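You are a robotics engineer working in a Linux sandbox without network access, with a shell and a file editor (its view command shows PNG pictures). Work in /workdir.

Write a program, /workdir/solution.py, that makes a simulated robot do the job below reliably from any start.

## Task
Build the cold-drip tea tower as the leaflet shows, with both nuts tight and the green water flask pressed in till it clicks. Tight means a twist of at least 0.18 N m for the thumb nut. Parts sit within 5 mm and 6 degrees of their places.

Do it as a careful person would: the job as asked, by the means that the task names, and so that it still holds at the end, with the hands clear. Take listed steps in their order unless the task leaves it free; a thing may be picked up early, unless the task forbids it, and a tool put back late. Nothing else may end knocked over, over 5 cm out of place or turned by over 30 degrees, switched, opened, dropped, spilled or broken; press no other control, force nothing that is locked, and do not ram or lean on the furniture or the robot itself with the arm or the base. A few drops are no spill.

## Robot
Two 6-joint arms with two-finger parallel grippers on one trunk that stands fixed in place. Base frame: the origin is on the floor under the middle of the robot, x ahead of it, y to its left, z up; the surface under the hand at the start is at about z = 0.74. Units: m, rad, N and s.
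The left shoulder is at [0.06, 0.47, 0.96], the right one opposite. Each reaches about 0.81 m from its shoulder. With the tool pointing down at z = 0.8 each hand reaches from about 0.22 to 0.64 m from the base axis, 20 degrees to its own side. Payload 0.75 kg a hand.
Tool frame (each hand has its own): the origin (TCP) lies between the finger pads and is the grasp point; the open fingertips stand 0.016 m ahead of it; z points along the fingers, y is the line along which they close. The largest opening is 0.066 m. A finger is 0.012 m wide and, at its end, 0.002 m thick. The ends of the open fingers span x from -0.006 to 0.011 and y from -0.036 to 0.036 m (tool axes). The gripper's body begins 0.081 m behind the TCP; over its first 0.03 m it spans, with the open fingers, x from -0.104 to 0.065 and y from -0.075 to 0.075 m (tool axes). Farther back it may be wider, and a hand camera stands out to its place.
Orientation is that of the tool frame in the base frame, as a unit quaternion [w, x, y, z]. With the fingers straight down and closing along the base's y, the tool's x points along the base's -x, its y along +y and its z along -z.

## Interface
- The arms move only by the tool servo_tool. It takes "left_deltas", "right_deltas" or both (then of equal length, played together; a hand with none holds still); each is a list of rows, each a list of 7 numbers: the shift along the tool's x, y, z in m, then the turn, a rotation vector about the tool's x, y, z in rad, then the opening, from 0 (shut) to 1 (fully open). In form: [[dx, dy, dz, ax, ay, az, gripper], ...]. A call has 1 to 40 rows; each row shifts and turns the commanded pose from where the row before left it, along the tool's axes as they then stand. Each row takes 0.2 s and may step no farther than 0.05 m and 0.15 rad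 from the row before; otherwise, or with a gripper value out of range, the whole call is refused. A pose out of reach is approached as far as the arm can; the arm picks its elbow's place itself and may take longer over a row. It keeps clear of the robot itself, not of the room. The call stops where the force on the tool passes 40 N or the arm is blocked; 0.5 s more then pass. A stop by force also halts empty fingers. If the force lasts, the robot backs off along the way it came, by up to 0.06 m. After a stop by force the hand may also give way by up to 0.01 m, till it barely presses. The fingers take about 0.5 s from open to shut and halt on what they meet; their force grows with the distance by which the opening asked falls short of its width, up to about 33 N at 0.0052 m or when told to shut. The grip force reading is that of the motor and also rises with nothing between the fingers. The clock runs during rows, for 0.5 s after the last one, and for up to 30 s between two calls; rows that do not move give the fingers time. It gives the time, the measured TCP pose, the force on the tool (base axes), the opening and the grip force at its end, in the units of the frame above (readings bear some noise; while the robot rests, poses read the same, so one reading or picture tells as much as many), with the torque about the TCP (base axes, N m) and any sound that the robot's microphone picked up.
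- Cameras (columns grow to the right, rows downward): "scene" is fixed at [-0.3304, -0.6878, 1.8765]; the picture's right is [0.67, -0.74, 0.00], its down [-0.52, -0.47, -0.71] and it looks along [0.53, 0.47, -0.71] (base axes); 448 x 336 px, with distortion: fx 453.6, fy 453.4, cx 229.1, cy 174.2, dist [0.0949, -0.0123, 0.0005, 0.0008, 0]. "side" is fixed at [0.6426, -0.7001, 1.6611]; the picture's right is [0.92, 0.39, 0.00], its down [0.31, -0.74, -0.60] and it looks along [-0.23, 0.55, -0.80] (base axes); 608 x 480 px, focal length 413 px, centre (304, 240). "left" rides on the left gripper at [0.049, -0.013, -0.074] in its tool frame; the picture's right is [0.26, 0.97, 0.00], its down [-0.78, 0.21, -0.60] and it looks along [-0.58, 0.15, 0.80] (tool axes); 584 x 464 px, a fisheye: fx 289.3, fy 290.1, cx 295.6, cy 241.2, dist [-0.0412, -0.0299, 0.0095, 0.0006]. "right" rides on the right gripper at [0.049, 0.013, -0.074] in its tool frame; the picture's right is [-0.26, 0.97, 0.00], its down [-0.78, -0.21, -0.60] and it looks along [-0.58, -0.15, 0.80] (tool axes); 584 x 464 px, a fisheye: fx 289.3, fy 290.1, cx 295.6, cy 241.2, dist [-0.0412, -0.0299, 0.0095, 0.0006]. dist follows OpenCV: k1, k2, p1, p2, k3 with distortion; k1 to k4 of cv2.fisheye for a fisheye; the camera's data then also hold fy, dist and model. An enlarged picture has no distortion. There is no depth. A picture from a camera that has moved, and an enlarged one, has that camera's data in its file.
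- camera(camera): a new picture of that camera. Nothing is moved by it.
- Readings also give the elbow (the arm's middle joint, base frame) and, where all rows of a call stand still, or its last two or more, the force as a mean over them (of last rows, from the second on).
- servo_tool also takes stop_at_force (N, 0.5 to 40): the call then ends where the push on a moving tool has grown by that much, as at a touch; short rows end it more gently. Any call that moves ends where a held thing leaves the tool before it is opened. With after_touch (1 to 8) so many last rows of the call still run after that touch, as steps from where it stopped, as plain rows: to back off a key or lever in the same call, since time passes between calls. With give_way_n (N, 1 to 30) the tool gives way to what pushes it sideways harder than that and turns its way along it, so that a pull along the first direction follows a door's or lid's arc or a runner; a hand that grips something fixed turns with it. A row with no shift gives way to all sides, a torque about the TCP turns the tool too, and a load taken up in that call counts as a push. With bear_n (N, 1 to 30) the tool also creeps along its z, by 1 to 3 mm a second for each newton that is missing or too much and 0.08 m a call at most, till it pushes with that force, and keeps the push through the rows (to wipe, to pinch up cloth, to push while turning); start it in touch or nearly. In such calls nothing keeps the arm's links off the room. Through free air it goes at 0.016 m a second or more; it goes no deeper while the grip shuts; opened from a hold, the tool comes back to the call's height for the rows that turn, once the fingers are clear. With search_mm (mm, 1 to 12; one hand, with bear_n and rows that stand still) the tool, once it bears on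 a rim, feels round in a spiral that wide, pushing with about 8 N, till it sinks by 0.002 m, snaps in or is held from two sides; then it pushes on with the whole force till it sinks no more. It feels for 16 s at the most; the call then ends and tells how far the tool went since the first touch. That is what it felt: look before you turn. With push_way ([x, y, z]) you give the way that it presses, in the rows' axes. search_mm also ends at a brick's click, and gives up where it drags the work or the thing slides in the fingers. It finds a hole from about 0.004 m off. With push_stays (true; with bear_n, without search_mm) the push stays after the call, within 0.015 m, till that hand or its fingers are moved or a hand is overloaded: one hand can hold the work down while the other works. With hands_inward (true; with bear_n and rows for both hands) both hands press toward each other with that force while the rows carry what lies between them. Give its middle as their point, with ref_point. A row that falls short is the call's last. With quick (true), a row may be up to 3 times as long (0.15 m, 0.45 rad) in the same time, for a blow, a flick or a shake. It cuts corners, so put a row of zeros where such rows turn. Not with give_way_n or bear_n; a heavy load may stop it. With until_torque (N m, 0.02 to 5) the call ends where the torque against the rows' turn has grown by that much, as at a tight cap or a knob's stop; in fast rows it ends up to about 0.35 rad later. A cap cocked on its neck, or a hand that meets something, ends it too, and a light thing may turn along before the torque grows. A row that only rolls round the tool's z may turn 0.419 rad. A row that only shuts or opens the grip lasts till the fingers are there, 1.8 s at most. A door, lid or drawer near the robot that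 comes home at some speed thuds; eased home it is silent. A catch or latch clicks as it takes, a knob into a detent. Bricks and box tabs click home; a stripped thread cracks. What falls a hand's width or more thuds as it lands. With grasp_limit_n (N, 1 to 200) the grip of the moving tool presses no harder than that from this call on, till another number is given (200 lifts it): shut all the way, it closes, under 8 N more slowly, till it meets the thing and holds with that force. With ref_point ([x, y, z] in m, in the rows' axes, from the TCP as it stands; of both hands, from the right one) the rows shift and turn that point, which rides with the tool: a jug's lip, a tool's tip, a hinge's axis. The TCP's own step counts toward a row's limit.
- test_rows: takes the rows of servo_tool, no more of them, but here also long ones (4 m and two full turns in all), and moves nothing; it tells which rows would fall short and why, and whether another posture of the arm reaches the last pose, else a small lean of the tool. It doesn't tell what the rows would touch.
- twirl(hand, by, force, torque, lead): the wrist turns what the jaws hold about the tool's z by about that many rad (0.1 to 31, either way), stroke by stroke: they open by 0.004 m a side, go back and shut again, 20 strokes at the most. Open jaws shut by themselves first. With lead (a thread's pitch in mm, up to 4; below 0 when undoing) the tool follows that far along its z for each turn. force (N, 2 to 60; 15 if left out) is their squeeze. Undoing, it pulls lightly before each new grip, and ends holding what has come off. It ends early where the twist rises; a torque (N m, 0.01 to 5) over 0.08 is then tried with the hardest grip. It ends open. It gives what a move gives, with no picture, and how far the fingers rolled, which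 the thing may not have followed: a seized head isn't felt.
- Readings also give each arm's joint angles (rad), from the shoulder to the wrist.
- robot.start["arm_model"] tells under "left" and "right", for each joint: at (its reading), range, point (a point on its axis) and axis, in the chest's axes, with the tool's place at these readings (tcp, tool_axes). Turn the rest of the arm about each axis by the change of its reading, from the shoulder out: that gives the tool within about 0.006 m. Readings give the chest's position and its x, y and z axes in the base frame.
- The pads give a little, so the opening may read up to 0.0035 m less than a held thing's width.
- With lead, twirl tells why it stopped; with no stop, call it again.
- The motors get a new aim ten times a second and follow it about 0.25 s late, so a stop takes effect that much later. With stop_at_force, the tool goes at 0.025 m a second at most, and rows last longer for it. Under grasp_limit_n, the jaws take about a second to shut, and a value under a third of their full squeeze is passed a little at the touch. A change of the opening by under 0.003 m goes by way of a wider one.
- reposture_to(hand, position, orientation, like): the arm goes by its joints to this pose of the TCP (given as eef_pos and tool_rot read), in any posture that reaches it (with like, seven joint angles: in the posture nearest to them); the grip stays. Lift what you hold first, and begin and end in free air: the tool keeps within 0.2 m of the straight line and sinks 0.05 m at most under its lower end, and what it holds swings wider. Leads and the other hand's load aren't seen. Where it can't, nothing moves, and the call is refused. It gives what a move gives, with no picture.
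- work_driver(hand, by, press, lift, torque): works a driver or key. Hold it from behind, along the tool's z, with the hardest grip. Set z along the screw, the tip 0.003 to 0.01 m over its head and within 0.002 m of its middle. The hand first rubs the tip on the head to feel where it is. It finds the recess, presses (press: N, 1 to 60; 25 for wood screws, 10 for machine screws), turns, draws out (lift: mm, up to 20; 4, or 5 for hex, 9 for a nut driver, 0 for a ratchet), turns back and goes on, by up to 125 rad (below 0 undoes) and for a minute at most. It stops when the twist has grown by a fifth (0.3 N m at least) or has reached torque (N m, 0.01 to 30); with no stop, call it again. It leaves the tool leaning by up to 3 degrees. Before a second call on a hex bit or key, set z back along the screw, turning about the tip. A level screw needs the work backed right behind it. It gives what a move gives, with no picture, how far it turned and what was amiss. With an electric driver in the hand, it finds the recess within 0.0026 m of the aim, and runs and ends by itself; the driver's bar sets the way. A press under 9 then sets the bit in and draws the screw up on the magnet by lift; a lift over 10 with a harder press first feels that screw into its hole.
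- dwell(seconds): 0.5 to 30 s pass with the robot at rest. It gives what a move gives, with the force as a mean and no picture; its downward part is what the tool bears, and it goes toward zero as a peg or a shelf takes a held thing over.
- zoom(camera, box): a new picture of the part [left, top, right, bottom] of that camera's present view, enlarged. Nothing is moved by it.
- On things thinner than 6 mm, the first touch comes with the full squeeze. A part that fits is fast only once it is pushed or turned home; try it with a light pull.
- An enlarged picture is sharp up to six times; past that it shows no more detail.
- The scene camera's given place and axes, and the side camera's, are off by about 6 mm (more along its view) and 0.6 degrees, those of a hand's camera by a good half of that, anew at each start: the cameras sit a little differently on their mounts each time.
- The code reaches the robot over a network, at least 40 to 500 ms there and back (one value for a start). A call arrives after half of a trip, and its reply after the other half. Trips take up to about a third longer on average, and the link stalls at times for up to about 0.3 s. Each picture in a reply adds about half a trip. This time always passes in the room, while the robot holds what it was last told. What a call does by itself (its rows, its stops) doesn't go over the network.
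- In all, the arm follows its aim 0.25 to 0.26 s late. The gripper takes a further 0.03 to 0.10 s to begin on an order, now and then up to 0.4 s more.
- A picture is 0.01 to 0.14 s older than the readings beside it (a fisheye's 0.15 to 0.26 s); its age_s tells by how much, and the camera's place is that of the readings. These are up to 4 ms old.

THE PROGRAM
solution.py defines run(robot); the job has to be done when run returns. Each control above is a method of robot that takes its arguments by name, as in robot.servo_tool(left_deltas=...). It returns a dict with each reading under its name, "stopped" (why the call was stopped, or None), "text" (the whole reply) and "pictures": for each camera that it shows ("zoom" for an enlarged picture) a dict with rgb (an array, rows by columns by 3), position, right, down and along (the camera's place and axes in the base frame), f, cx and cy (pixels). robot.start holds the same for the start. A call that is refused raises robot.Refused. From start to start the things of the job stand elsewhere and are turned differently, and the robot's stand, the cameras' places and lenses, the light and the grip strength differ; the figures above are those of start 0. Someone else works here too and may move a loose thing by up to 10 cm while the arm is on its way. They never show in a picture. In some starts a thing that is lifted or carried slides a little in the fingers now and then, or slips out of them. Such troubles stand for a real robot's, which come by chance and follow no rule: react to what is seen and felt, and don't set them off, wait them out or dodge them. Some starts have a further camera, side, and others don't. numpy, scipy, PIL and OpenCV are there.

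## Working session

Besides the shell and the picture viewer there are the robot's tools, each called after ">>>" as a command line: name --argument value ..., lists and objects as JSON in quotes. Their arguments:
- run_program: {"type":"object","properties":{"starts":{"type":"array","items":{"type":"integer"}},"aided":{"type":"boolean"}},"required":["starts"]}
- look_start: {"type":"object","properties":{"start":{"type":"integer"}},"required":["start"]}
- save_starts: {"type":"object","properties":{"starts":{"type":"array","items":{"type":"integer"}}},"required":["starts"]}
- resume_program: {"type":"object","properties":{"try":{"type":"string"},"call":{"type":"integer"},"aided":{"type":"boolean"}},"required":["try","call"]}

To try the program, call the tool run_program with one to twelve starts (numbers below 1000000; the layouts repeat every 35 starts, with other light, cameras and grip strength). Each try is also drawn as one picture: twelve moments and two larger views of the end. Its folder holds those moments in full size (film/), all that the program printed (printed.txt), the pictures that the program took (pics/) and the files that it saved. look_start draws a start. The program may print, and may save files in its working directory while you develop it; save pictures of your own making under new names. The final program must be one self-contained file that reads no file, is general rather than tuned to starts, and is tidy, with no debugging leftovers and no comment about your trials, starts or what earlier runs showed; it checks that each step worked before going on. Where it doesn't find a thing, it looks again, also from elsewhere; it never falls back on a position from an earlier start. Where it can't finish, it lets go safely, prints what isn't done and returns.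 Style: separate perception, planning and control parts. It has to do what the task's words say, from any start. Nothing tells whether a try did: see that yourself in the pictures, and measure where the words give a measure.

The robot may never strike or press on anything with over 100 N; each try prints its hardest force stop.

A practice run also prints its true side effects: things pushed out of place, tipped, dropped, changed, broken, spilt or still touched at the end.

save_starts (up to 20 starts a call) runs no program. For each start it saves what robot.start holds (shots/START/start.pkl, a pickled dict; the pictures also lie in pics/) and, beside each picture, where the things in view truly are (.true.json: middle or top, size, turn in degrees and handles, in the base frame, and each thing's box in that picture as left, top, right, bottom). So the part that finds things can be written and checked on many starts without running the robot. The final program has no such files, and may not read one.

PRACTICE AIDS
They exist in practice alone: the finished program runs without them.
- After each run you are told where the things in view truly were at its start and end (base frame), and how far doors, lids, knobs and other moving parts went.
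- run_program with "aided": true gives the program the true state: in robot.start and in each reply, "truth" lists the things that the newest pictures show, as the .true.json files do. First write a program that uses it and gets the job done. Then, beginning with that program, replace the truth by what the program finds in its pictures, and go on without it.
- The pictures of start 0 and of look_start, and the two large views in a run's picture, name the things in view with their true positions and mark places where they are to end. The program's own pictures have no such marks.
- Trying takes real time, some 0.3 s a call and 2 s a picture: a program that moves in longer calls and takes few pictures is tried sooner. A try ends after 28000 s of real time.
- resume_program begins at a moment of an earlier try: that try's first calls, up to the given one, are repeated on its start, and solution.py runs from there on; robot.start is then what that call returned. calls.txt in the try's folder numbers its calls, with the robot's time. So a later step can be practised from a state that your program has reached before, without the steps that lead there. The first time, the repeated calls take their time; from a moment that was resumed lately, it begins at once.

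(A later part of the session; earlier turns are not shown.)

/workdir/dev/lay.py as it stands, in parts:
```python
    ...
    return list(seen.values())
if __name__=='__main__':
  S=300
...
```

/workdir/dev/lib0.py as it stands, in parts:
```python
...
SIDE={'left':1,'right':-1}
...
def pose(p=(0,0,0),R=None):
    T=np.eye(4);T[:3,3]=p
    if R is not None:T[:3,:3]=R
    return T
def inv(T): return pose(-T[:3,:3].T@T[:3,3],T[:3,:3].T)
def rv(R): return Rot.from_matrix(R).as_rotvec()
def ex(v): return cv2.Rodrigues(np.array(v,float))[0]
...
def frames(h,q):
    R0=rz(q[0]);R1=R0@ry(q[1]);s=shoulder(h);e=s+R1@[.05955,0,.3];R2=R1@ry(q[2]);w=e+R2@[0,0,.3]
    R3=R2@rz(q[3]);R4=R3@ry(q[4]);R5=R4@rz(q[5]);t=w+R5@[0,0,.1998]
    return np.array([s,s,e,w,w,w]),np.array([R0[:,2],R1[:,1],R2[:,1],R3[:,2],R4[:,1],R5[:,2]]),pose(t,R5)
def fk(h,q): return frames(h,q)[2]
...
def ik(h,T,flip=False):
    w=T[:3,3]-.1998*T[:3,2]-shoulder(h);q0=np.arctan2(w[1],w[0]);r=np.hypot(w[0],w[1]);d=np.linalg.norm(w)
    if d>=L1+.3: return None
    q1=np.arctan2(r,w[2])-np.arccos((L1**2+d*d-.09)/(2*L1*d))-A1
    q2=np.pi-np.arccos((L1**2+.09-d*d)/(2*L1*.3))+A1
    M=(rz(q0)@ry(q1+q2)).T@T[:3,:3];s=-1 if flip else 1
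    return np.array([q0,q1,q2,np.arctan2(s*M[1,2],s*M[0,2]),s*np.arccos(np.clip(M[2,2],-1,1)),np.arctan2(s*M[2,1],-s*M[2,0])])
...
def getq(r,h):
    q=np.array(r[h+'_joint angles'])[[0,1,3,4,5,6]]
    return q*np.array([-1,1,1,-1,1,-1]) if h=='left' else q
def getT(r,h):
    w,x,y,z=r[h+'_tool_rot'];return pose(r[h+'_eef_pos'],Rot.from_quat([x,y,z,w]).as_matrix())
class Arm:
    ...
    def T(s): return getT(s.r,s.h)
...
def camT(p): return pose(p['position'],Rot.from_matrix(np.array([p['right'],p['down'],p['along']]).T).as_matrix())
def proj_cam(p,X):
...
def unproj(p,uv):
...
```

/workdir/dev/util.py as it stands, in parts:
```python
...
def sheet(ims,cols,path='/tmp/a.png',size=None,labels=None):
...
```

>>> run_program --starts '[17,12]' --aided true

```text
start 17: the program ran to its end; ended at 97 s after 121 calls; force stops 0; side effects: none; picture: runs/006_start17/film.png
truly, at the start (base frame, m): tower post middle [0.488, 0.151, 0.751], turned -93.0 degrees; tower post middle [0.516, 0.2, 0.751], turned -91.0 degrees; square-holed shelf middle [0.539, -0.155, 0.746], turned 0.0 degrees; round-holed shelf middle [0.618, -0.259, 0.746], turned -11.0 degrees; glass carafe middle [0.641, 0.271, 0.782], turned -30.0 degrees; china funnel middle [0.62, 0.372, 0.75], turned 150.0 degrees; leaf chamber middle [0.449, 0.468, 0.777], turned 70.0 degrees; tall sieve middle [0.387, 0.306, 0.769], turned -153.0 degrees; rolled tea ball middle [0.361, -0.321, 0.754], turned 127.0 degrees; drip spreader middle [0.553, -0.468, 0.748], turned 159.0 degrees; brass dripper middle [0.404, 0.029, 0.76], turned 89.0 degrees; walnut lid middle [0.44, -0.245, 0.753], turned 119.0 degrees; thumb nut middle [0.304, -0.225, 0.753], turned 109.0 degrees; thumb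 nut middle [0.309, 0.222, 0.753], turned -159.0 degrees; green water flask middle [0.665, -0.07, 0.784], turned 66.0 degrees; tiny dish middle [0.36, -0.075, 0.746], turned -90.0 degrees
truly, at the end (base frame, m): tower post middle [0.488, 0.151, 0.751], turned -93.0 degrees; tower post middle [0.516, 0.2, 0.751], turned -91.0 degrees; square-holed shelf middle [0.539, -0.155, 0.746], turned 0.0 degrees; round-holed shelf middle [0.618, -0.259, 0.746], turned -11.0 degrees; glass carafe middle [0.641, 0.271, 0.782], turned -30.0 degrees; china funnel middle [0.62, 0.372, 0.75], turned 150.0 degrees; leaf chamber middle [0.449, 0.468, 0.777], turned 70.0 degrees; tall sieve middle [0.387, 0.306, 0.769], turned -153.0 degrees; rolled tea ball middle [0.361, -0.321, 0.754], turned 127.0 degrees; drip spreader middle [0.553, -0.468, 0.748], turned 159.0 degrees; brass dripper middle [0.404, 0.029, 0.76], turned 89.0 degrees; walnut lid middle [0.44, -0.245, 0.753], turned 119.0 degrees; thumb nut middle [0.304, -0.225, 0.753], turned 109.0 degrees; thumb nut middle [0.309, 0.222, 0.753], turned -159.0 degrees; green water flask middle [0.665, -0.07, 0.784], turned 66.0 degrees; tiny dish middle [0.36, -0.075, 0.746], turned -90.0 degrees
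DESYNC [0.3348 0.0893 0.823 ] [-0.0098  0.0054 -0.0179] [ 0.0149 -0.016  -0.005 ] ['time: 29.2', "left joints allow a turn about the tool's z of: [2.967, -2.967]"]
DESYNC [ 0.5678 -0.26    0.8435] [ 0.02    0.0013 -0.0837] [-0.0046 -0.0298 -0.0003] ['time: 48.4', 'right hand out of reach, approached as far as the arm can: row 8 (row 8: the arm is stretched; short by 0.003 m and 0.035 rad)', "right joints allow a turn about the tool's z of: [2.967, -2.967]"]
DESYNC [ 0.4286 -0.4486  0.7789] [-0.0705 -0.0005 -0.0806] [-0.0043 -0.0179  0.0077] ['time: 51.9', "right hand out of reach, approached as far as the arm can: row 11 (row 11: the arm can't take that pose from this posture; short by 0.023 m and 0.0 rad)", "right joints allow a turn about the tool's z of: [2.094, -4.538]"]
[200, 0, 400, 100] 1.87 times; it has an f, cx and cy of its own 541.0 276.6 791.1 (584, 584, 3) [ 0.1437  0.9896 -0.008 ]
[0, 0, 584, 464] 0.47 times; it has an f, cx and cy of its own 136.1 291.8 291.8 (584, 584, 3) [ 0.1437  0.9896 -0.008 ]
[100, 40, 500, 440] 0.81 times; it has an f, cx and cy of its own 233.7 279.4 295.2 (584, 584, 3) [ 0.1437  0.9896 -0.008 ]
[290, 230, 300, 240] 7.53 times; it has an f, cx and cy of its own 2178.6 291.8 333.9 (584, 584, 3) [ 0.1437  0.9896 -0.0079]
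[0, 200, 60, 260] 2.23 times; it has an f, cx and cy of its own 645.9 1319.2 342.5 (584, 584, 3) [ 0.1437  0.9896 -0.0079]
[250, 0, 330, 80] 3.53 times; it has an f, cx and cy of its own 1020.4 321.2 1229.9 (584, 584, 3) [ 0.1437  0.9896 -0.0079]

start 12: the program ran to its end; ended at 83 s after 103 calls; force stops 0; side effects: none; picture: runs/006_start12/film.png
truly, at the start (base frame, m): tower post middle [0.441, 0.09, 0.751], turned -92.0 degrees; tower post middle [0.442, 0.152, 0.751], turned -92.0 degrees; square-holed shelf middle [0.441, -0.219, 0.746], turned -8.0 degrees; round-holed shelf middle [0.666, -0.319, 0.746], turned -2.0 degrees; glass carafe middle [0.575, 0.23, 0.782], turned 151.0 degrees; china funnel middle [0.524, 0.36, 0.75], turned -11.0 degrees; leaf chamber middle [0.314, 0.234, 0.777], turned -116.0 degrees; tall sieve middle [0.35, 0.368, 0.769], turned -74.0 degrees; rolled tea ball middle [0.608, -0.119, 0.754], turned 166.0 degrees; drip spreader middle [0.287, -0.245, 0.748], turned -104.0 degrees; brass dripper middle [0.383, -0.429, 0.76], turned 11.0 degrees; walnut lid middle [0.519, -0.446, 0.753], turned 31.0 degrees; thumb nut middle [0.38, 0.026, 0.753], turned 85.0 degrees; thumb nut middle [0.305, 0.019, 0.753], turned -164.0 degrees; green water flask middle [0.66, -0.428, 0.784], turned -151.0 degrees; tiny dish middle [0.31, -0.125, 0.746], turned -90.0 degrees
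truly, at the end (base frame, m): tower post middle [0.441, 0.09, 0.751], turned -92.0 degrees; tower post middle [0.442, 0.152, 0.751], turned -92.0 degrees; square-holed shelf middle [0.441, -0.219, 0.746], turned -8.0 degrees; round-holed shelf middle [0.666, -0.319, 0.746], turned -2.0 degrees; glass carafe middle [0.575, 0.23, 0.782], turned 151.0 degrees; china funnel middle [0.524, 0.36, 0.75], turned -11.0 degrees; leaf chamber middle [0.314, 0.234, 0.777], turned -116.0 degrees; tall sieve middle [0.35, 0.368, 0.769], turned -74.0 degrees; rolled tea ball middle [0.608, -0.119, 0.754], turned 166.0 degrees; drip spreader middle [0.287, -0.245, 0.748], turned -104.0 degrees; brass dripper middle [0.383, -0.429, 0.76], turned 11.0 degrees; walnut lid middle [0.519, -0.446, 0.753], turned 31.0 degrees; thumb nut middle [0.38, 0.026, 0.753], turned 85.0 degrees; thumb nut middle [0.305, 0.019, 0.753], turned -164.0 degrees; green water flask middle [0.66, -0.428, 0.784], turned -151.0 degrees; tiny dish middle [0.31, -0.125, 0.746], turned -90.0 degrees
DESYNC [0.4521 0.2633 0.8126] [-0.0351 -0.0015 -0.0394] [ 0.0103 -0.0128 -0.0112] ['time: 7.6', "left hand out of reach, approached as far as the arm can: row 10 (row 10: the arm can't take that pose from this posture; short by 0.005 m and 0.0 rad)", "left joints allow a turn about the tool's z of: [4.363, -2.443]"]
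DESYNC [ 0.5396 -0.3271  0.7761] [-0.0268  0.0027 -0.0304] [-0.0119  0.0091  0.0021] ['time: 39.2', "right hand out of reach, approached as far as the arm can: row 15 (row 15: the arm can't take that pose from this posture; short by 0.035 m and 0.0 rad)", "right joints allow a turn about the tool's z of: [1.92, -5.236]"]
DESYNC [ 0.5341 -0.4141  0.8141] [-0.0133 -0.0011 -0.0121] [-0.0083  0.0063  0.0092] ['time: 56.5', "right hand out of reach, approached as far as the arm can: row 12 (row 12: the arm can't take that pose from this posture; short by 0.016 m and 0.0 rad)", "right joints allow a turn about the tool's z of: [1.92, -5.236]"]
[200, 0, 400, 100] 1.87 times; it has an f, cx and cy of its own 541.0 276.6 791.1 (584, 584, 3) [ 0.1487  0.9888 -0.0056]
[0, 0, 584, 464] 0.47 times; it has an f, cx and cy of its own 136.1 291.8 291.8 (584, 584, 3) [ 0.1487  0.9888 -0.0056]
[100, 40, 500, 440] 0.81 times; it has an f, cx and cy of its own 233.7 279.4 295.2 (584, 584, 3) [ 0.1487  0.9888 -0.0056]
[290, 230, 300, 240] 7.53 times; it has an f, cx and cy of its own 2178.6 291.8 333.9 (584, 584, 3) [ 0.1487  0.9888 -0.0055]
[0, 200, 60, 260] 2.23 times; it has an f, cx and cy of its own 645.9 1319.2 342.5 (584, 584, 3) [ 0.1487  0.9888 -0.0055]
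[250, 0, 330, 80] 3.53 times; it has an f, cx and cy of its own 1020.4 321.2 1229.9 (584, 584, 3) [ 0.1487  0.9888 -0.0055]
```

```bash
cd /workdir/dev;  python3 -c "
from lib0 import *;from util import *
L=[]
for s in (17,12):
  d=pickle.load(open(f'../runs/006_start{s}/log.pkl','rb'))
  L+=[(f'{s}:{i}',e) for i,e in enumerate(d['log'])]
sheet([e['zoom']['rgb'][::-1,::-1] for i,e in L],10,size=190,labels=[i for i,e in L])
sheet([e['zoom']['rgb'][::-1,::-1] for e in d['grip']],4,'/tmp/b.png',size=480)
"
```

```text
(no output)
```

View /tmp/a.png

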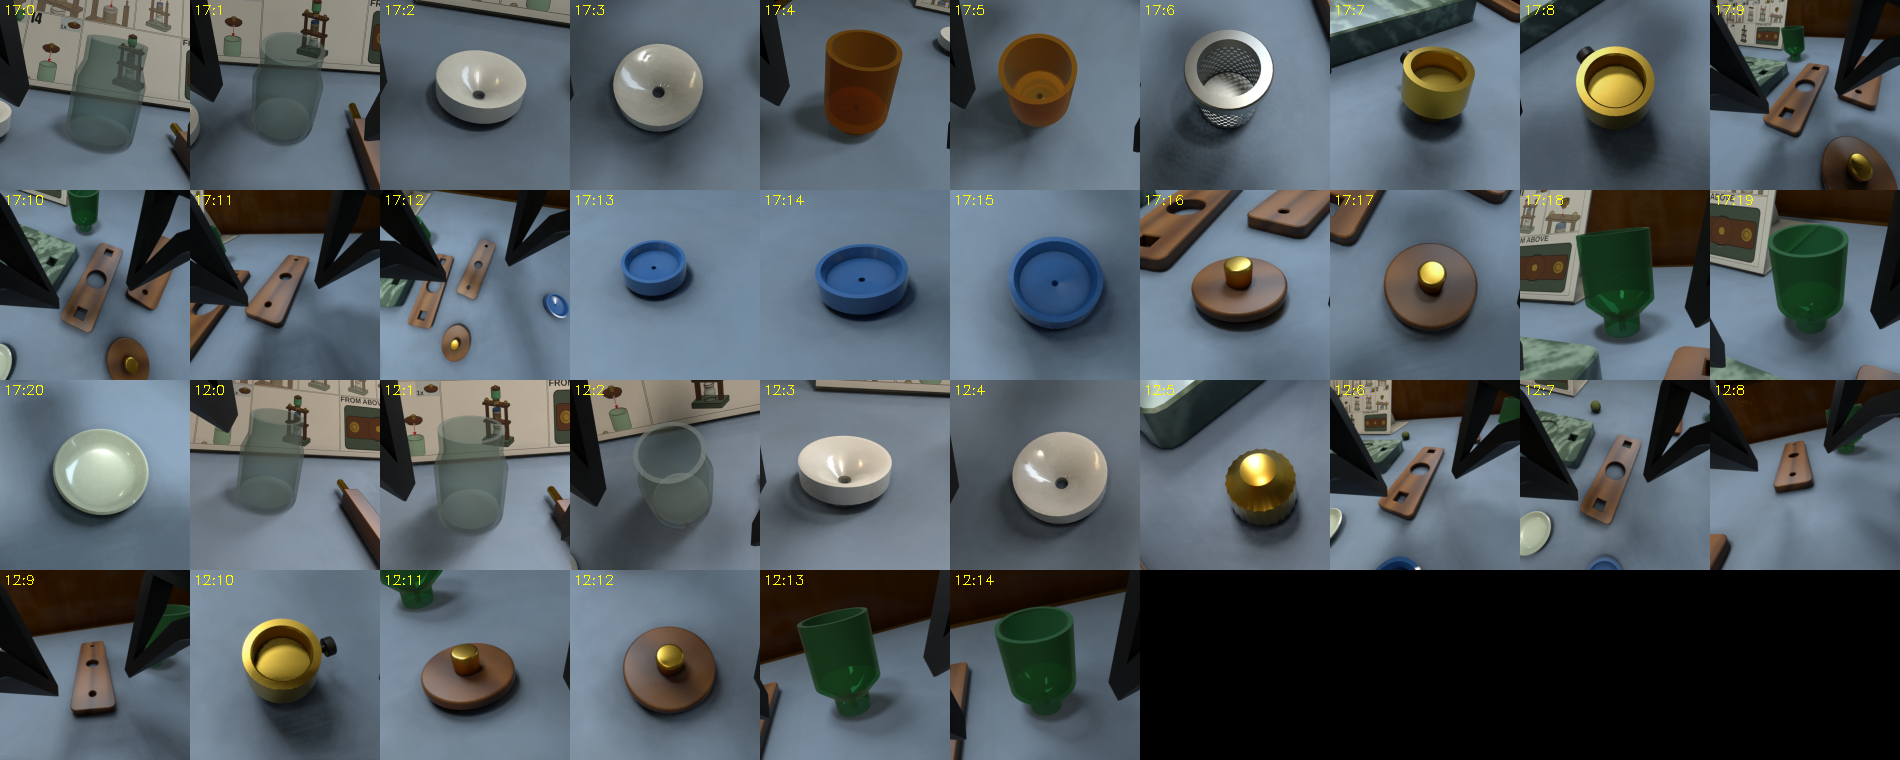

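View /tmp/b.png

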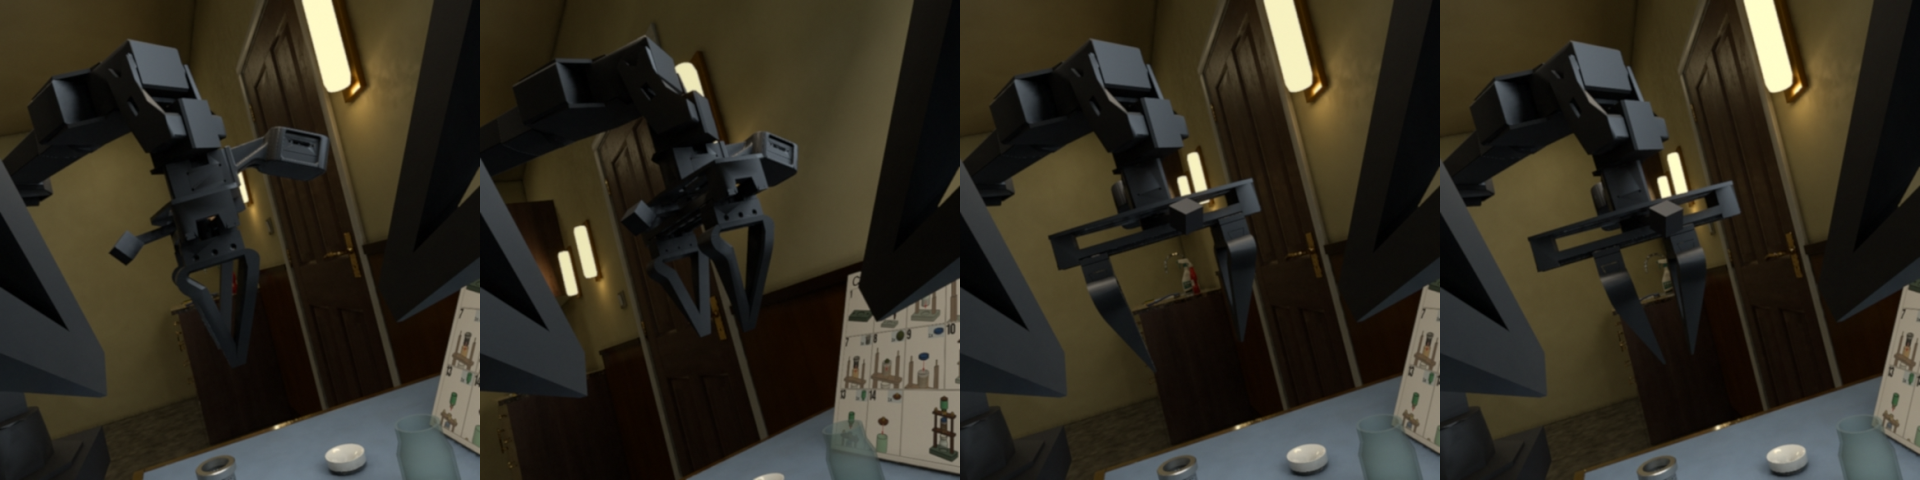

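```bash
cd /workdir/dev; cat > ba0.py <<'E'
from lib0 import *;from util import *
import sys,scipy.sparse as sp,scipy.sparse.linalg as spl
def feats(pic,mask):
    g=cv2.cvtColor(pic['rgb'],cv2.COLOR_RGB2GRAY);g=(np.sqrt(g/255.)*255).astype(np.uint8)
    s=cv2.SIFT_create(1500,3,.012,10,1.3,True);k,d=s.detectAndCompute(g,mask)
    d=np.sqrt(d/(d.sum(1,keepdims=True)+1e-6));return np.array([p.pt for p in k])+.5,d.astype(np.float32)
def tracks(pics,F):
    B=[unproj(p,f[0]) for p,f in zip(pics,F)];Ts=[camT(p) for p in pics]
    par={}
    def find(a):
        while par.setdefault(a,a)!=a: par[a]=par[par[a]];a=par[a]
        return a
    for i in range(len(pics)):
        for j in range(i):
            S=F[i][1]@F[j][1].T;b=S.argmax(1);s1=S[np.arange(len(b)),b];back=S.argmax(0);S[np.arange(len(b)),b]=0;s2=S.max(1)
            ok=np.where(((1-s1)<.64*(1-s2))&(back[b]==np.arange(len(b))))[0]
            if len(ok)<14: continue
            a=B[i][ok];c=B[j][b[ok]]
            E,m=cv2.findEssentialMat(a[:,:2]/a[:,2:],c[:,:2]/c[:,2:],np.eye(3),cv2.USAC_DEFAULT,.999,.004)
            if m is None: continue
            t=Ts[i][:3,3]-Ts[j][:3,3];n=np.cross(t,a@Ts[i][:3,:3].T);n/=np.linalg.norm(n,axis=1)[:,None]
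            m=m.ravel().astype(bool)&(np.abs((n*(c@Ts[j][:3,:3].T)).sum(1))<.25)
            if m.sum()<12: continue
            for u in ok[m]: par[find((i,u))]=find((j,b[u]))
    G={}
    for a in list(par): G.setdefault(find(a),[]).append(a)
    out=[]
    for g in G.values():
        if len(g)<3 or len({i for i,_ in g})<len(g): continue
        A=np.zeros((3,3));y=np.zeros(3)
        for i,u in g:
            d=Ts[i][:3,:3]@B[i][u];Q=np.eye(3)-np.outer(d,d);A+=Q;y+=Q@Ts[i][:3,3]
        if np.linalg.eigvalsh(A)[0]<.01*len(g): continue
        X=np.linalg.solve(A,y)
        if all((X-Ts[i][:3,3])@Ts[i][:3,:3]@B[i][u]>.96*np.linalg.norm(X-Ts[i][:3,3])>.08 for i,u in g): out.append((X,[(i,F[i][0][u]) for i,u in g]))
    return out
def solve(pics,tr,cid):
    Ts=np.array([camT(p) for p in pics]);T0=Ts.copy();X=np.array([t[0] for t in tr]);nc=len(Ts)
    ci=np.array([i for t in tr for i,_ in t[1]]);pi=np.array([k for k,t in enumerate(tr) for _ in t[1]]);uv=np.array([u for t in tr for _,u in t[1]])
    p=pics[0];K=np.zeros((2,4));ki=np.array(cid)[ci];n=len(ci);c0=np.array([p['cx'],p['cy']])
    for it in range(40):
        R=Ts[ci,:3,:3];Y=np.einsum('nji,nj->ni',R,X[pi]-Ts[ci,:3,3]);u=proj_cam(p,Y)
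        J=np.stack([(proj_cam(p,Y+e*1e-6)-u)/1e-6 for e in np.eye(3)],2)
        dd=u-c0;Jk=np.stack([dd,np.tile([1.,0],(n,1)),np.tile([0,1.],(n,1)),dd*(dd**2).sum(1)[:,None]/289**2],2)
        r=u+np.einsum('nij,nj->ni',Jk,K[ki])-uv;e=np.linalg.norm(r,axis=1);c=max(.5,20*.75**it);w=1/np.sqrt(1+(e/c)**2)/.3
        JX=np.einsum('nij,nkj->nik',J,R);Jr=np.cross(J,Y[:,None,:])
        Jall=np.concatenate([-JX,Jr,JX,Jk],2)*w[:,None,None]
        cols=np.concatenate([ci[:,None]*6+np.arange(6),nc*6+8+pi[:,None]*3+np.arange(3),nc*6+ki[:,None]*4+np.arange(4)],1)
        A=sp.csr_matrix((Jall.ravel(),(np.repeat(np.arange(2*n),13),np.repeat(cols[:,None],2,1).ravel())),shape=(2*n,nc*6+8+3*len(X)))
        pw=np.r_[np.tile([1/.02**2]*3+[1/.1**2]*3,nc),np.tile([1/.01**2,1/9,1/9,1/.01**2],2)*(1e6 if it<20 else 1),np.full(3*len(X),1e2)]
        pr=np.r_[np.concatenate([np.r_[T[:3,3]-S[:3,3],rv(S[:3,:3].T@T[:3,:3])] for T,S in zip(Ts,T0)]),K.ravel(),np.zeros(3*len(X))]
        H=(A.T@A+sp.diags(pw)).tocsr();g=A.T@(r*w[:,None]).ravel()+pw*pr;m=nc*6+8
        D=H[m:,m:].tobsr((3,3));Di=sp.bsr_matrix((np.linalg.inv(D.data),D.indices,D.indptr));Bm=H[:m,m:];BD=Bm@Di
        S=(H[:m,:m]-BD@Bm.T).toarray();dc=-np.linalg.solve(S,g[:m]-BD@g[m:]);dx=-Di@(g[m:]+Bm.T@dc)
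        for i in range(nc): Ts[i,:3,3]+=dc[6*i:6*i+3];Ts[i,:3,:3]=Ts[i,:3,:3]@ex(dc[6*i+3:6*i+6])
        X+=dx.reshape(-1,3);K+=dc[nc*6:].reshape(2,4)
    print('med',np.median(e),(e<1).mean(),'K',K);cnt=np.bincount(ci[e<1],minlength=nc);print(cnt)
    info=[S[6*i:6*i+6,6*i:6*i+6] for i in range(nc)]
    return Ts,X,cnt,info
if __name__=='__main__':
    run=sys.argv[1]
    d=pickle.load(open(f'../runs/{run}/log.pkl','rb'));L=d['log'];pics=[e['pic'] for e in L]
    masks={}
    for h in SIDE:
        m=np.percentile([e['pic']['rgb'].max(2) for e in L if e['h']==h],80,axis=0)
        sat=np.percentile([np.ptp(e['pic']['rgb'].astype(int),axis=2) for e in L if e['h']==h],70,axis=0)
        masks[h]=cv2.erode(((m>90)&(sat>22)).astype(np.uint8)*255,np.ones((11,11)))
    sheet(list(masks.values()),2)
    F=[feats(e['pic'],masks[e['h']]) for e in L];tr=tracks(pics,F);print(len(tr))
    Ts,X,cnt,info=solve(pics,tr,[int(e['h']=='right') for e in L])
    pickle.dump([dict(h=e['h'],r=e['r'],cmd=e['cmd'],C0=camT(e['pic']),C=T,n=n,info=I) for e,T,n,I in zip(L,Ts,cnt,info)],open(f'ba_{run}.pkl','wb'))
    np.save(f'X_{run}.npy',X)
E
export OMP_NUM_THREADS=1 OPENBLAS_NUM_THREADS=1; time (python3 ba0.py 004_start16 > /tmp/o1 & python3 ba0.py 004_start0 >/tmp/o2; python3 ba0.py 004_start6; wait); cat /tmp/o1 /tmp/o2
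python3 -c "
from lib0 import *
np.set_printoptions(precision=1)
L=pickle.load(open('ba_004_start16.pkl','rb'))
for e in L[::2]:
    if e['n']<40: continue
    T0=getT(e['r'],e['h']);M=inv(T0)@e['C0'];T=e['C']@inv(M)
    print(e['h'][0],e['n'],np.degrees(getq(e['r'],e['h'])).round(),(T[:3,3]-T0[:3,3])*1e3,np.degrees(rv(T0[:3,:3].T@T[:3,:3])),(fk(e['h'],getq(e['r'],e['h']))[:3,3]-T0[:3,3])*1e3,M[:3,3]*1e3)
"
```

```text
1641
med 0.2622180567227546 0.8550221373383107 K [[0.0002 1.8832 1.4544 0.0001]
 [0.0001 1.3535 0.9511 0.0002]]
[120  65 158  92 213 273 123  65  62 102  91 108  59  92 146 108 152 118 168   5 184 102 268  10  44  83 106 191  30 264 229 266 162 141 266 128 136 221  59 174  81 208
 186 284 263  17 256  48  63 114 139 245 226 120 117 154 182 237 232 229 150  21  73  62  70  53 221  36  88  26 204  60]
1653
med 0.2930334684528868 0.841093924413969 K [[ 0.0005  1.5402  1.5543 -0.0002]
 [ 0.0002  1.125   1.1325  0.0001]]
[137  38 231 123 263 246 175  69 133 131 137 148 123  97 180  69 118 127 159  18 196 127 235  18  57  73  84 182  75 219 225 222 190  96 264 155 167 189 120 198 141 171
 185 254 279  23 236 112  93 193  81 198 237 180 147 120 185 263 170 136 140  88  85 225 166 133  63  96 138  46  87  64]
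1782
med 0.2573600452579865 0.8688787368758516 K [[ 0.0002  1.4525  1.2342 -0.0006]
 [ 0.0001  1.      0.7492  0.0003]]
[115 116 260 128 234 267 137  15 139 134 141 142 103 106 214 145 182 159 135  27 184  86 227  60  63 119  75 222  84 228 262 288 172 177 265 162 160 134 146 218 125 195
 167 246 265  12 205 105 124 213  59 192 241 157 135 101 186 227 159 119 165  93  94 214 195 129  55  93 174  34  67  64]
l 137 [-63.  23.  93.  14.  51. -51.] [ 0.3 -0.8 -0.3] [-0.5  0.4 -0.3] [ 0.  -0.1 -0.1] [ 47.6 -12.4 -73.8]
l 231 [-14.   8. 116. -54.  28.  74.] [-0.5 -1.6 -5. ] [ 1.   0.7 -0.7] [-0.4 -0.1 -0.4] [ 48.2 -12.  -73.7]
l 263 [-12.   6.  81. -18.  68.  54.] [ 2.5  1.3 -4. ] [ 0.7  0.9 -0.9] [ 0.1  0.1 -0.3] [ 48.3 -12.  -73.9]
l 175 [-16.   9. 104.  -4.  61.  41.] [ 0.   0.  -2.9] [ 0.5  0.9 -0.6] [-0.1 -0.2 -0.4] [ 48.2 -11.6 -73.8]
l 133 [-32. -19. 142. -43.  36.  87.] [ 0.4  0.2 -1.5] [ 1.   0.3 -0.6] [-0.1 -0.   0. ] [ 49.  -11.9 -73.8]
l 137 [-39.  17.  98.  -3.  61.  33.] [ 1.3  0.4 -1.3] [ 0.4  0.8 -0.4] [ 0.1 -0.1  0.6] [ 48.5 -12.  -74. ]
l 123 [-50.  30.  74. -10.  67.  29.] [ 0.8 -0.2 -1.7] [ 0.1  0.7 -0.6] [-0.3  0.1  0.2] [ 48.9 -12.  -73.9]
l 180 [-27.  -5. 131. -57.  18.  79.] [-0.3 -1.6 -3.3] [ 1.   0.6 -0.6] [0.1 0.1 0.3] [ 48.4 -12.  -73.9]
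l 118 [-38.  50.  43.   6.  83. -68.] [-0.1 -2.3 -2.5] [-1.   0.2 -0.6] [ 0.3 -0.1  0.5] [ 47.3 -13.3 -73.9]
l 159 [-56.  32.  67.   4.  75. -45.] [ 0.2 -1.2 -0.3] [-0.7  0.5 -0.6] [-0.5 -0.1 -0.2] [ 47.4 -12.5 -74. ]
l 196 [ -70.   50.   50.   52.   58. -105.] [ 0.6 -3.7 -0.5] [-0.5 -0.1 -0.4] [-0.1  0.2  0.2] [ 47.8 -12.4 -73.2]
l 235 [-47.  36.  63.   7.  63. -43.] [ 0.5 -1.1 -1.7] [-0.6  0.6 -0.5] [-0.4 -0.4  0.1] [ 47.8 -12.6 -73.5]
l 57 [-30.  12. 108.  -8.  69. -30.] [-0.4 -0.1 -0.9] [-0.7  0.8 -0.5] [-0.3 -0.2 -0.1] [ 47.6 -12.6 -74. ]
l 84 [-35.  53.  29. -38.  72.  40.] [ 2.3 -0.9 -5. ] [ 0.4  0.9 -1. ] [-0.  -0.3  0.7] [ 48.4 -11.7 -74.1]
l 75 [-38.   5. 119.   9.  65.  11.] [ 1.3  0.2 -0.4] [ 0.1  0.7 -0.3] [ 0.   0.3 -0.3] [ 48.2 -11.7 -73.8]
l 225 [-40.  28.  77.   4.  71. -45.] [ 0.2 -0.9 -1.5] [-0.8  0.6 -0.5] [-0.5  0.  -0.7] [ 47.4 -12.5 -73.8]
l 190 [-44.  23.  56.  -0. 101.  18.] [3.8 0.6 0.5] [ 0.1  0.9 -0.8] [-0.2 -0.3 -0.7] [ 48.3 -11.6 -74. ]
l 264 [-46.  30.  28.   5. 116. -34.] [3.3 0.6 1. ] [-0.6  0.8 -1. ] [ 0.2  0.4 -0.2] [ 47.7 -12.4 -73.6]
r 167 [ 40.  29.  80. -16.  50.  31.] [1.7 8.  0.6] [-1.9 -1.8 -0.8] [-0.1  0.3 -0.4] [ 49.2  13.5 -74.7]
r 120 [55. 40. 61. -1. 85. -1.] [-4.7  9.6 -4.5] [-1.2 -2.4 -1. ] [-0.1  0.  -0.2] [ 48.9  14.  -74.4]
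r 141 [ 21.  -7. 125.   6.  59. -67.] [-1.6  3.4  0.5] [ 1.6 -1.3 -0.7] [-0.3 -0.3 -0.5] [ 48.2  13.8 -74.6]
r 185 [40. 16. 97.  0. 66. 10.] [ 1.4  7.8 -1.1] [-1.3 -2.2 -0.8] [-0.1 -0.1  0.4] [ 49.3  13.4 -74.5]
r 279 [42. 14. 83.  2. 73.  1.] [0.9 9.3 0.6] [-0.9 -2.4 -0.8] [-0.3  0.2  0.3] [ 49.   14.  -74.5]
r 236 [ 22.   6.  76.  -1.  99. -44.] [ 1.2  6.1 -2.4] [ 0.8 -2.1 -1.1] [ 0.2  0.  -0.5] [ 48.6  13.5 -74.6]
r 93 [ 54.  26.  85.   1.  69. -25.] [-6.3  9.1 -1.5] [-0.3 -2.5 -0.8] [-0.  -0.6 -0.7] [ 48.5  13.8 -74.2]
r 81 [ 18.  11.  61.   1. 112.  -8.] [ 4.9  7.  -1.7] [-0.3 -2.6 -1.1] [ 0.1 -0.   0.3] [ 49.4  13.  -74.6]
r 237 [ 49.   5. 108.   2.  62.   6.] [-0.9  9.4  1.1] [-1.3 -2.3 -0.8] [-0.2 -0.1 -0.2] [ 49.   14.2 -74.6]
r 147 [ 45. -16.  92.  -9.  84.  30.] [4.  9.  6.5] [-2.1 -1.8 -1.1] [-0.1 -0.2 -0.2] [ 49.   13.6 -74.8]
r 185 [  19.  -19.  145.   80.   31. -121.] [-0.6 -6.2  1.1] [ 1.9  1.4 -0.5] [ 0.2 -0.1 -0.1] [ 47.9  13.4 -74.5]
r 170 [  11.   20.  102.   55.   75. -127.] [-2.2 -3.  -1.8] [ 1.9  1.3 -0.4] [ 0.2 -0.   0.6] [ 47.5  13.5 -74. ]
r 140 [ 38. -13. 127.   8.  59. -96.] [-4.9  2.4  2.1] [ 1.7 -0.5 -0.7] [-0.3  0.1  0.1] [ 47.5  13.5 -74.7]
r 85 [ 20.  19.  91. -10.  70. -44.] [ 0.3  4.6 -4.4] [ 0.9 -2.1 -0.9] [ 0.1  0.2 -0.1] [ 48.6  13.6 -74.8]
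r 166 [ 38. -10. 104.  17.  34. -33.] [-2.9  4.5  9.9] [ 0.9 -2.3 -0.5] [-0.3  0.2  0.4] [ 48.   14.  -74.6]
r 63 [ 28. -21. 133.   5.  62. -72.] [-2.8  3.7  1.9] [ 1.5 -1.3 -0.8] [-0.   0.2  0.2] [ 48.1  13.8 -74.6]
r 138 [11. -8. 85.  7. 78.  9.] [8.9 2.  7.3] [-0.9 -2.4 -0.9] [ 0.2 -0.1 -0.1] [ 48.9  13.5 -74.7]
r 87 [  -9.   -2.  130.   49.   69. -119.] [-1.4 -5.5  0.7] [ 2.1  1.2 -0.6] [ 0.1 -0.1 -0.4] [ 48.   13.8 -74.2]
real	2m19.675s
user	3m27.928s
sys	0m1.592s
```

```bash
cd /workdir/dev; cat > fit0.py <<'E'
from lib0 import *
from scipy.optimize import least_squares
np.set_printoptions(precision=2)
def lg(T): return np.r_[T[:3,3],rv(T[:3,:3])]
def E6(x): return pose(x[:3],ex(x[3:]))
def grav(h,q):
    P,A,T=frames(h,q)
    ms=[(1,.8,P[1]+.7*(P[2]-P[1])),(2,.75,P[2]+.62*(P[3]-P[2])),(4,.12,P[3]+.045*T[:3,2]),(5,.55,P[3]+.115*T[:3,2]-.02*T[:3,0])]
    return np.array([sum(A[j]@np.cross(c-P[j],[0,0,-9.81*m]) for k,m,c in ms if k>=j) for j in range(6)])
if __name__=='__main__':
 for run in ('004_start0','004_start16','004_start6'):
  L=pickle.load(open(f'ba_{run}.pkl','rb'))
  M={}
  for h in SIDE:
    l=[e for e in L if e['h']==h]
    a=np.array([lg(inv(fk(h,getq(e['r'],h)))@e['C0']) for e in l]);b=np.array([lg(inv(getT(e['r'],h))@e['C0']) for e in l])
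    c=np.array([np.r_[getT(e['r'],h)[:3,3]-fk(h,getq(e['r'],h))[:3,3],rv(getT(e['r'],h)[:3,:3]@fk(h,getq(e['r'],h))[:3,:3].T)] for e in l])
    print(h,'cam vs fk',a.mean(0)*1e3,a.std(0)*1e3,'vs tool',b.std(0)*1e3,'\n   tool vs fk',c.mean(0)*1e3,c.std(0)*1e3)
    M[h]=E6(a.mean(0))
  L=[e for e in L if e['n']>70]
  for e in L: e['q']=ik(e['h'],e['C0']@inv(M[e['h']]));e['g']=grav(e['h'],e['q'])
  for name,use in (('off',(1,0,0)),('off+sag',(1,1,0)),('off+sag+lash',(1,1,1))):
    def res(x,raw=False):
        G=E6(x[:6]);out=[]
        for e in L:
            y=x[7:31] if e['h']=='left' else x[31:]
            C=fk(e['h'],e['q']+y[:6]+use[1]*y[12:18]*e['g']+use[2]*y[18:24]*np.tanh(e['g']/.03))@E6(y[6:12])@M[e['h']]
            D=e['C'].copy();D[:3,3]=(D[:3,3]-[.4,0,1])*(1+x[6]);D=pose([.4,0,1])@G@D
            out.append(lg(inv(C)@D))
        if raw: return np.array(out)
        return np.r_[(np.array(out)/[.0005,.0005,.0005,.0015,.0015,.0015]).ravel(),x/.05]
    s=least_squares(res,np.zeros(55),loss='soft_l1',max_nfev=15);r=res(s.x,True)
    print(run,name,1.48*np.median(np.abs(r),0)*1e3,r.std(0)*1e3)
    print('  G',s.x[:7]*1e3)
    for y in(s.x[7:31],s.x[31:]): print('  off',y[:6]*1e3,'mount',y[6:12]*1e3,'\n     sag',y[12:18]*1e3,'lash',y[18:]*1e3)
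E
export OMP_NUM_THREADS=1; python3 fit0.py
```

```text
left cam vs fk [  49.18  -12.74  -74.2  -545.59 -417.97 1263.37] [0.3  0.64 0.44 1.03 1.12 1.02] vs tool [0.3  0.64 0.33 0.76 1.17 0.63] 
   tool vs fk [ 0.1  -0.03  0.06 -0.54 -0.59  0.88] [0.26 0.26 0.38 1.2  1.3  1.2 ]
right cam vs fk [  48.6    12.21  -74.54 -450.28 -583.02 1759.33] [0.54 0.43 0.41 0.97 1.14 1.13] vs tool [0.49 0.34 0.36 1.17 1.08 0.92] 
   tool vs fk [ 0.    0.01  0.03  0.6  -0.02 -0.51] [0.26 0.26 0.28 0.97 1.26 1.19]
004_start0 off [0.78 0.67 0.84 2.05 3.   1.29] [0.88 0.85 1.07 2.82 3.56 2.86]
  G [-1.35  0.38 -2.07 -5.82 -0.76 -0.62  0.53]
  off [-2.31  5.3   2.02  4.06 14.14  5.22] mount [-3.94  2.05  2.7  -3.02 -2.02  5.21] 
     sag [ 0. -0. -0.  0.  0. -0.] lash [-0. -0. -0.  0.  0. -0.]
  off [ 16.     1.76   1.54 -18.64   5.39 -20.57] mount [  2.2    2.28  -3.66  -3.33   0.87 -20.58] 
     sag [0. 0. 0. 0. 0. 0.] lash [0. 0. 0. 0. 0. 0.]
004_start0 off+sag [0.65 0.52 0.31 1.67 1.95 2.27] [0.76 0.73 0.79 1.89 2.46 3.42]
  G [-1.57  0.52 -1.86 -6.26 -1.33  0.15  0.63]
  off [-2.03  2.5   0.33  3.96 16.    5.18] mount [-3.81  1.97  3.65 -2.6  -2.49  5.17] 
     sag [-0.    0.24  0.3  -0.45  1.62  0.03] lash [ 0.  0.  0.  0. -0. -0.]
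  off [ 16.37   0.3   -0.08 -22.11   8.24 -23.16] mount [  1.67   2.82  -4.15  -3.47  -2.51 -23.18] 
     sag [-0.    0.56  0.27  2.74  0.33 -0.08] lash [0. 0. 0. 0. 0. 0.]
004_start0 off+sag+lash [0.61 0.53 0.47 1.05 1.87 3.01] [0.69 0.57 0.56 1.3  1.83 3.4 ]
  G [ 0.33  0.26 -0.39 -7.97 -6.01  3.96  2.75]
  off [ 0.76  1.59  0.13  4.92 16.36  4.45] mount [-3.74  1.52  3.74 -3.82 -3.69  4.44] 
     sag [-0.    0.05 -0.74  0.59  0.16  0.02] lash [-0.    1.59  0.13 -0.11  0.05  0.44]
  off [ 11.12   1.68  -0.45 -25.87  12.49 -20.99] mount [  1.1    3.06  -4.6   -8.28  -6.45 -21.01] 
     sag [-0.    0.42 -1.86  3.88 -0.42 -0.04] lash [ 0.    1.68 -0.45  2.37  0.99 -1.03]
left cam vs fk [  48.04  -12.31  -73.72 -545.51 -418.33 1261.87] [0.57 0.53 0.41 0.9  1.06 0.96] vs tool [0.45 0.51 0.32 1.08 0.86 0.82] 
   tool vs fk [ 0.08  0.02  0.03 -0.54 -0.36  0.96] [0.26 0.2  0.38 1.05 1.39 1.43]
right cam vs fk [  48.57   13.64  -74.6  -449.77 -582.69 1758.89] [0.53 0.41 0.42 0.99 1.08 1.1 ] vs tool [0.53 0.31 0.31 1.04 1.05 0.85] 
   tool vs fk [ 0.03  0.    0.04  0.45 -0.02 -0.83] [0.21 0.25 0.37 0.95 1.16 1.26]
004_start16 off [0.69 0.68 0.53 2.34 2.61 1.46] [0.87 0.82 0.84 3.88 3.97 2.12]
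  G [ 1.1   6.75  2.01  2.93 -8.92  8.98 -6.5 ]
  off [ 5.92  1.65  0.26  9.25  8.99 -7.2 ] mount [ 0.38  0.7  -2.22 -1.03  0.11 -7.21] 
     sag [ 0.  0. -0. -0.  0. -0.] lash [ 0. -0.  0.  0.  0.  0.]
  off [  8.01  -0.01  -6.31   7.95 -37.55  -8.85] mount [-4.5   4.61  1.99 -3.12 -4.82 -8.85] 
     sag [0. 0. 0. 0. 0. 0.] lash [0. 0. 0. 0. 0. 0.]
004_start16 off+sag [0.58 0.53 0.48 1.79 1.71 1.3 ] [0.74 0.59 0.65 2.87 2.96 1.53]
  G [ 1.62  7.19  1.85  3.5  -9.26 11.05 -4.8 ]
  off [ 7.75  1.73 -0.31 10.1   8.66 -7.46] mount [ 0.74  0.59 -2.34 -1.41  0.05 -7.46] 
     sag [ 0.   -0.07  0.35 -1.4   1.38  0.07] lash [ 0. -0.  0.  0.  0. -0.]
  off [  8.91  -1.62  -0.86   8.86 -40.94 -10.14] mount [ -4.33   3.93   1.45  -4.97  -4.12 -10.16] 
     sag [-0.    0.73 -1.72  3.13 -2.96 -0.03] lash [0. 0. 0. 0. 0. 0.]
004_start16 off+sag+lash [0.81 0.77 0.64 2.   4.07 1.75] [1.06 0.74 1.2  6.34 8.4  3.53]
  G [ 1.25  6.6   2.49  1.35 -7.07  9.04 -5.6 ]
  off [ 6.56  1.88 -0.33  7.51  6.92 -6.74] mount [ 0.56  0.57 -2.39  0.04  1.02 -6.74] 
     sag [-0.   -0.27  0.04 -0.47  0.51  0.06] lash [ 0.    1.88 -0.33 -1.04  2.29  1.64]
  off [  7.71  -1.49  -1.17   7.49 -25.68  -8.55] mount [-3.73  4.4   1.53 -2.63 -4.53 -8.57] 
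     sag [ 0.    1.05 -3.2   1.25 -1.18  0.  ] lash [ 0.   -1.49 -1.17  1.52 -5.32  0.15]
left cam vs fk [  49.54  -13.17  -74.36 -544.7  -418.2  1261.7 ] [0.44 0.67 0.4  1.01 1.52 1.35] vs tool [0.31 0.76 0.41 1.06 1.6  0.91] 
   tool vs fk [ 0.13  0.01  0.09 -0.73 -0.46  0.86] [0.31 0.26 0.26 0.96 0.96 1.11]
right cam vs fk [  47.94   12.01  -74.35 -448.92 -581.61 1759.59] [0.72 0.68 0.66 1.24 1.25 2.52] vs tool [0.74 0.69 0.68 1.35 1.46 2.46] 
   tool vs fk [-0.04  0.14  0.07  0.93 -0.5  -0.75] [0.26 0.34 0.29 1.2  1.13 1.31]
004_start6 off [0.79 0.77 0.64 2.76 2.78 1.98] [ 1.85  2.35  2.27 19.31 13.28  9.74]
  G [ -0.55   4.06  -3.45  13.66   6.37 -24.16   5.73]
  off [-14.73   1.68   1.47  72.35  48.92  30.11] mount [-2.36  2.81  6.34 -8.21 -5.29 30.11] 
     sag [ 0.  0. -0. -0. -0. -0.] lash [ 0.  0. -0. -0.  0.  0.]
  off [-3.    4.27 -4.74 31.7  35.    5.91] mount [-3.08  2.42 -1.78 -3.07 -9.33  5.92] 
     sag [0. 0. 0. 0. 0. 0.] lash [0. 0. 0. 0. 0. 0.]
004_start6 off+sag [1.67 1.1  1.14 6.23 6.28 4.7 ] [ 2.01  2.63  2.16 18.23 11.53  8.83]
  G [ -2.14   5.76  -9.49  11.27   9.38 -21.88   5.93]
  off [-15.25   0.83   2.39  69.47  35.56  27.01] mount [-2.8   3.67  8.43 -6.4  -9.31 26.95] 
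     sag [ 0.   -0.62  5.76  1.58  7.08  0.09] lash [-0.  0.  0. -0. -0. -0.]
  off [ 2.89  6.48  1.25 24.81 24.61  7.87] mount [ -0.33   4.04   1.67 -13.6   -0.73   7.84] 
     sag [-0.    0.87 -2.68 -5.43 -0.13  0.14] lash [0. 0. 0. 0. 0. 0.]
004_start6 off+sag+lash [ 1.17  1.06  1.02  5.06 12.22  3.46] [ 2.14  2.48  2.18 17.62 12.63 10.71]
  G [ -0.98   5.88  -8.4   10.76   9.35 -24.4    4.98]
  off [-12.12   0.51   0.57  71.58  25.07  29.78] mount [-1.54  3.08  9.97 -9.06 -4.25 29.78] 
     sag [ 0.   -0.5   3.54  2.98  2.6   0.01] lash [-0.    0.51  0.57  2.32 14.22  0.13]
  off [ 4.15  5.38  0.46 25.63 22.58  8.68] mount [  0.17   3.13   1.56 -15.14   2.53   8.66] 
     sag [-0.    0.05 -3.9  -3.6  -0.53  0.02] lash [  0.     5.38   0.46 -10.62   4.88   0.66]
```

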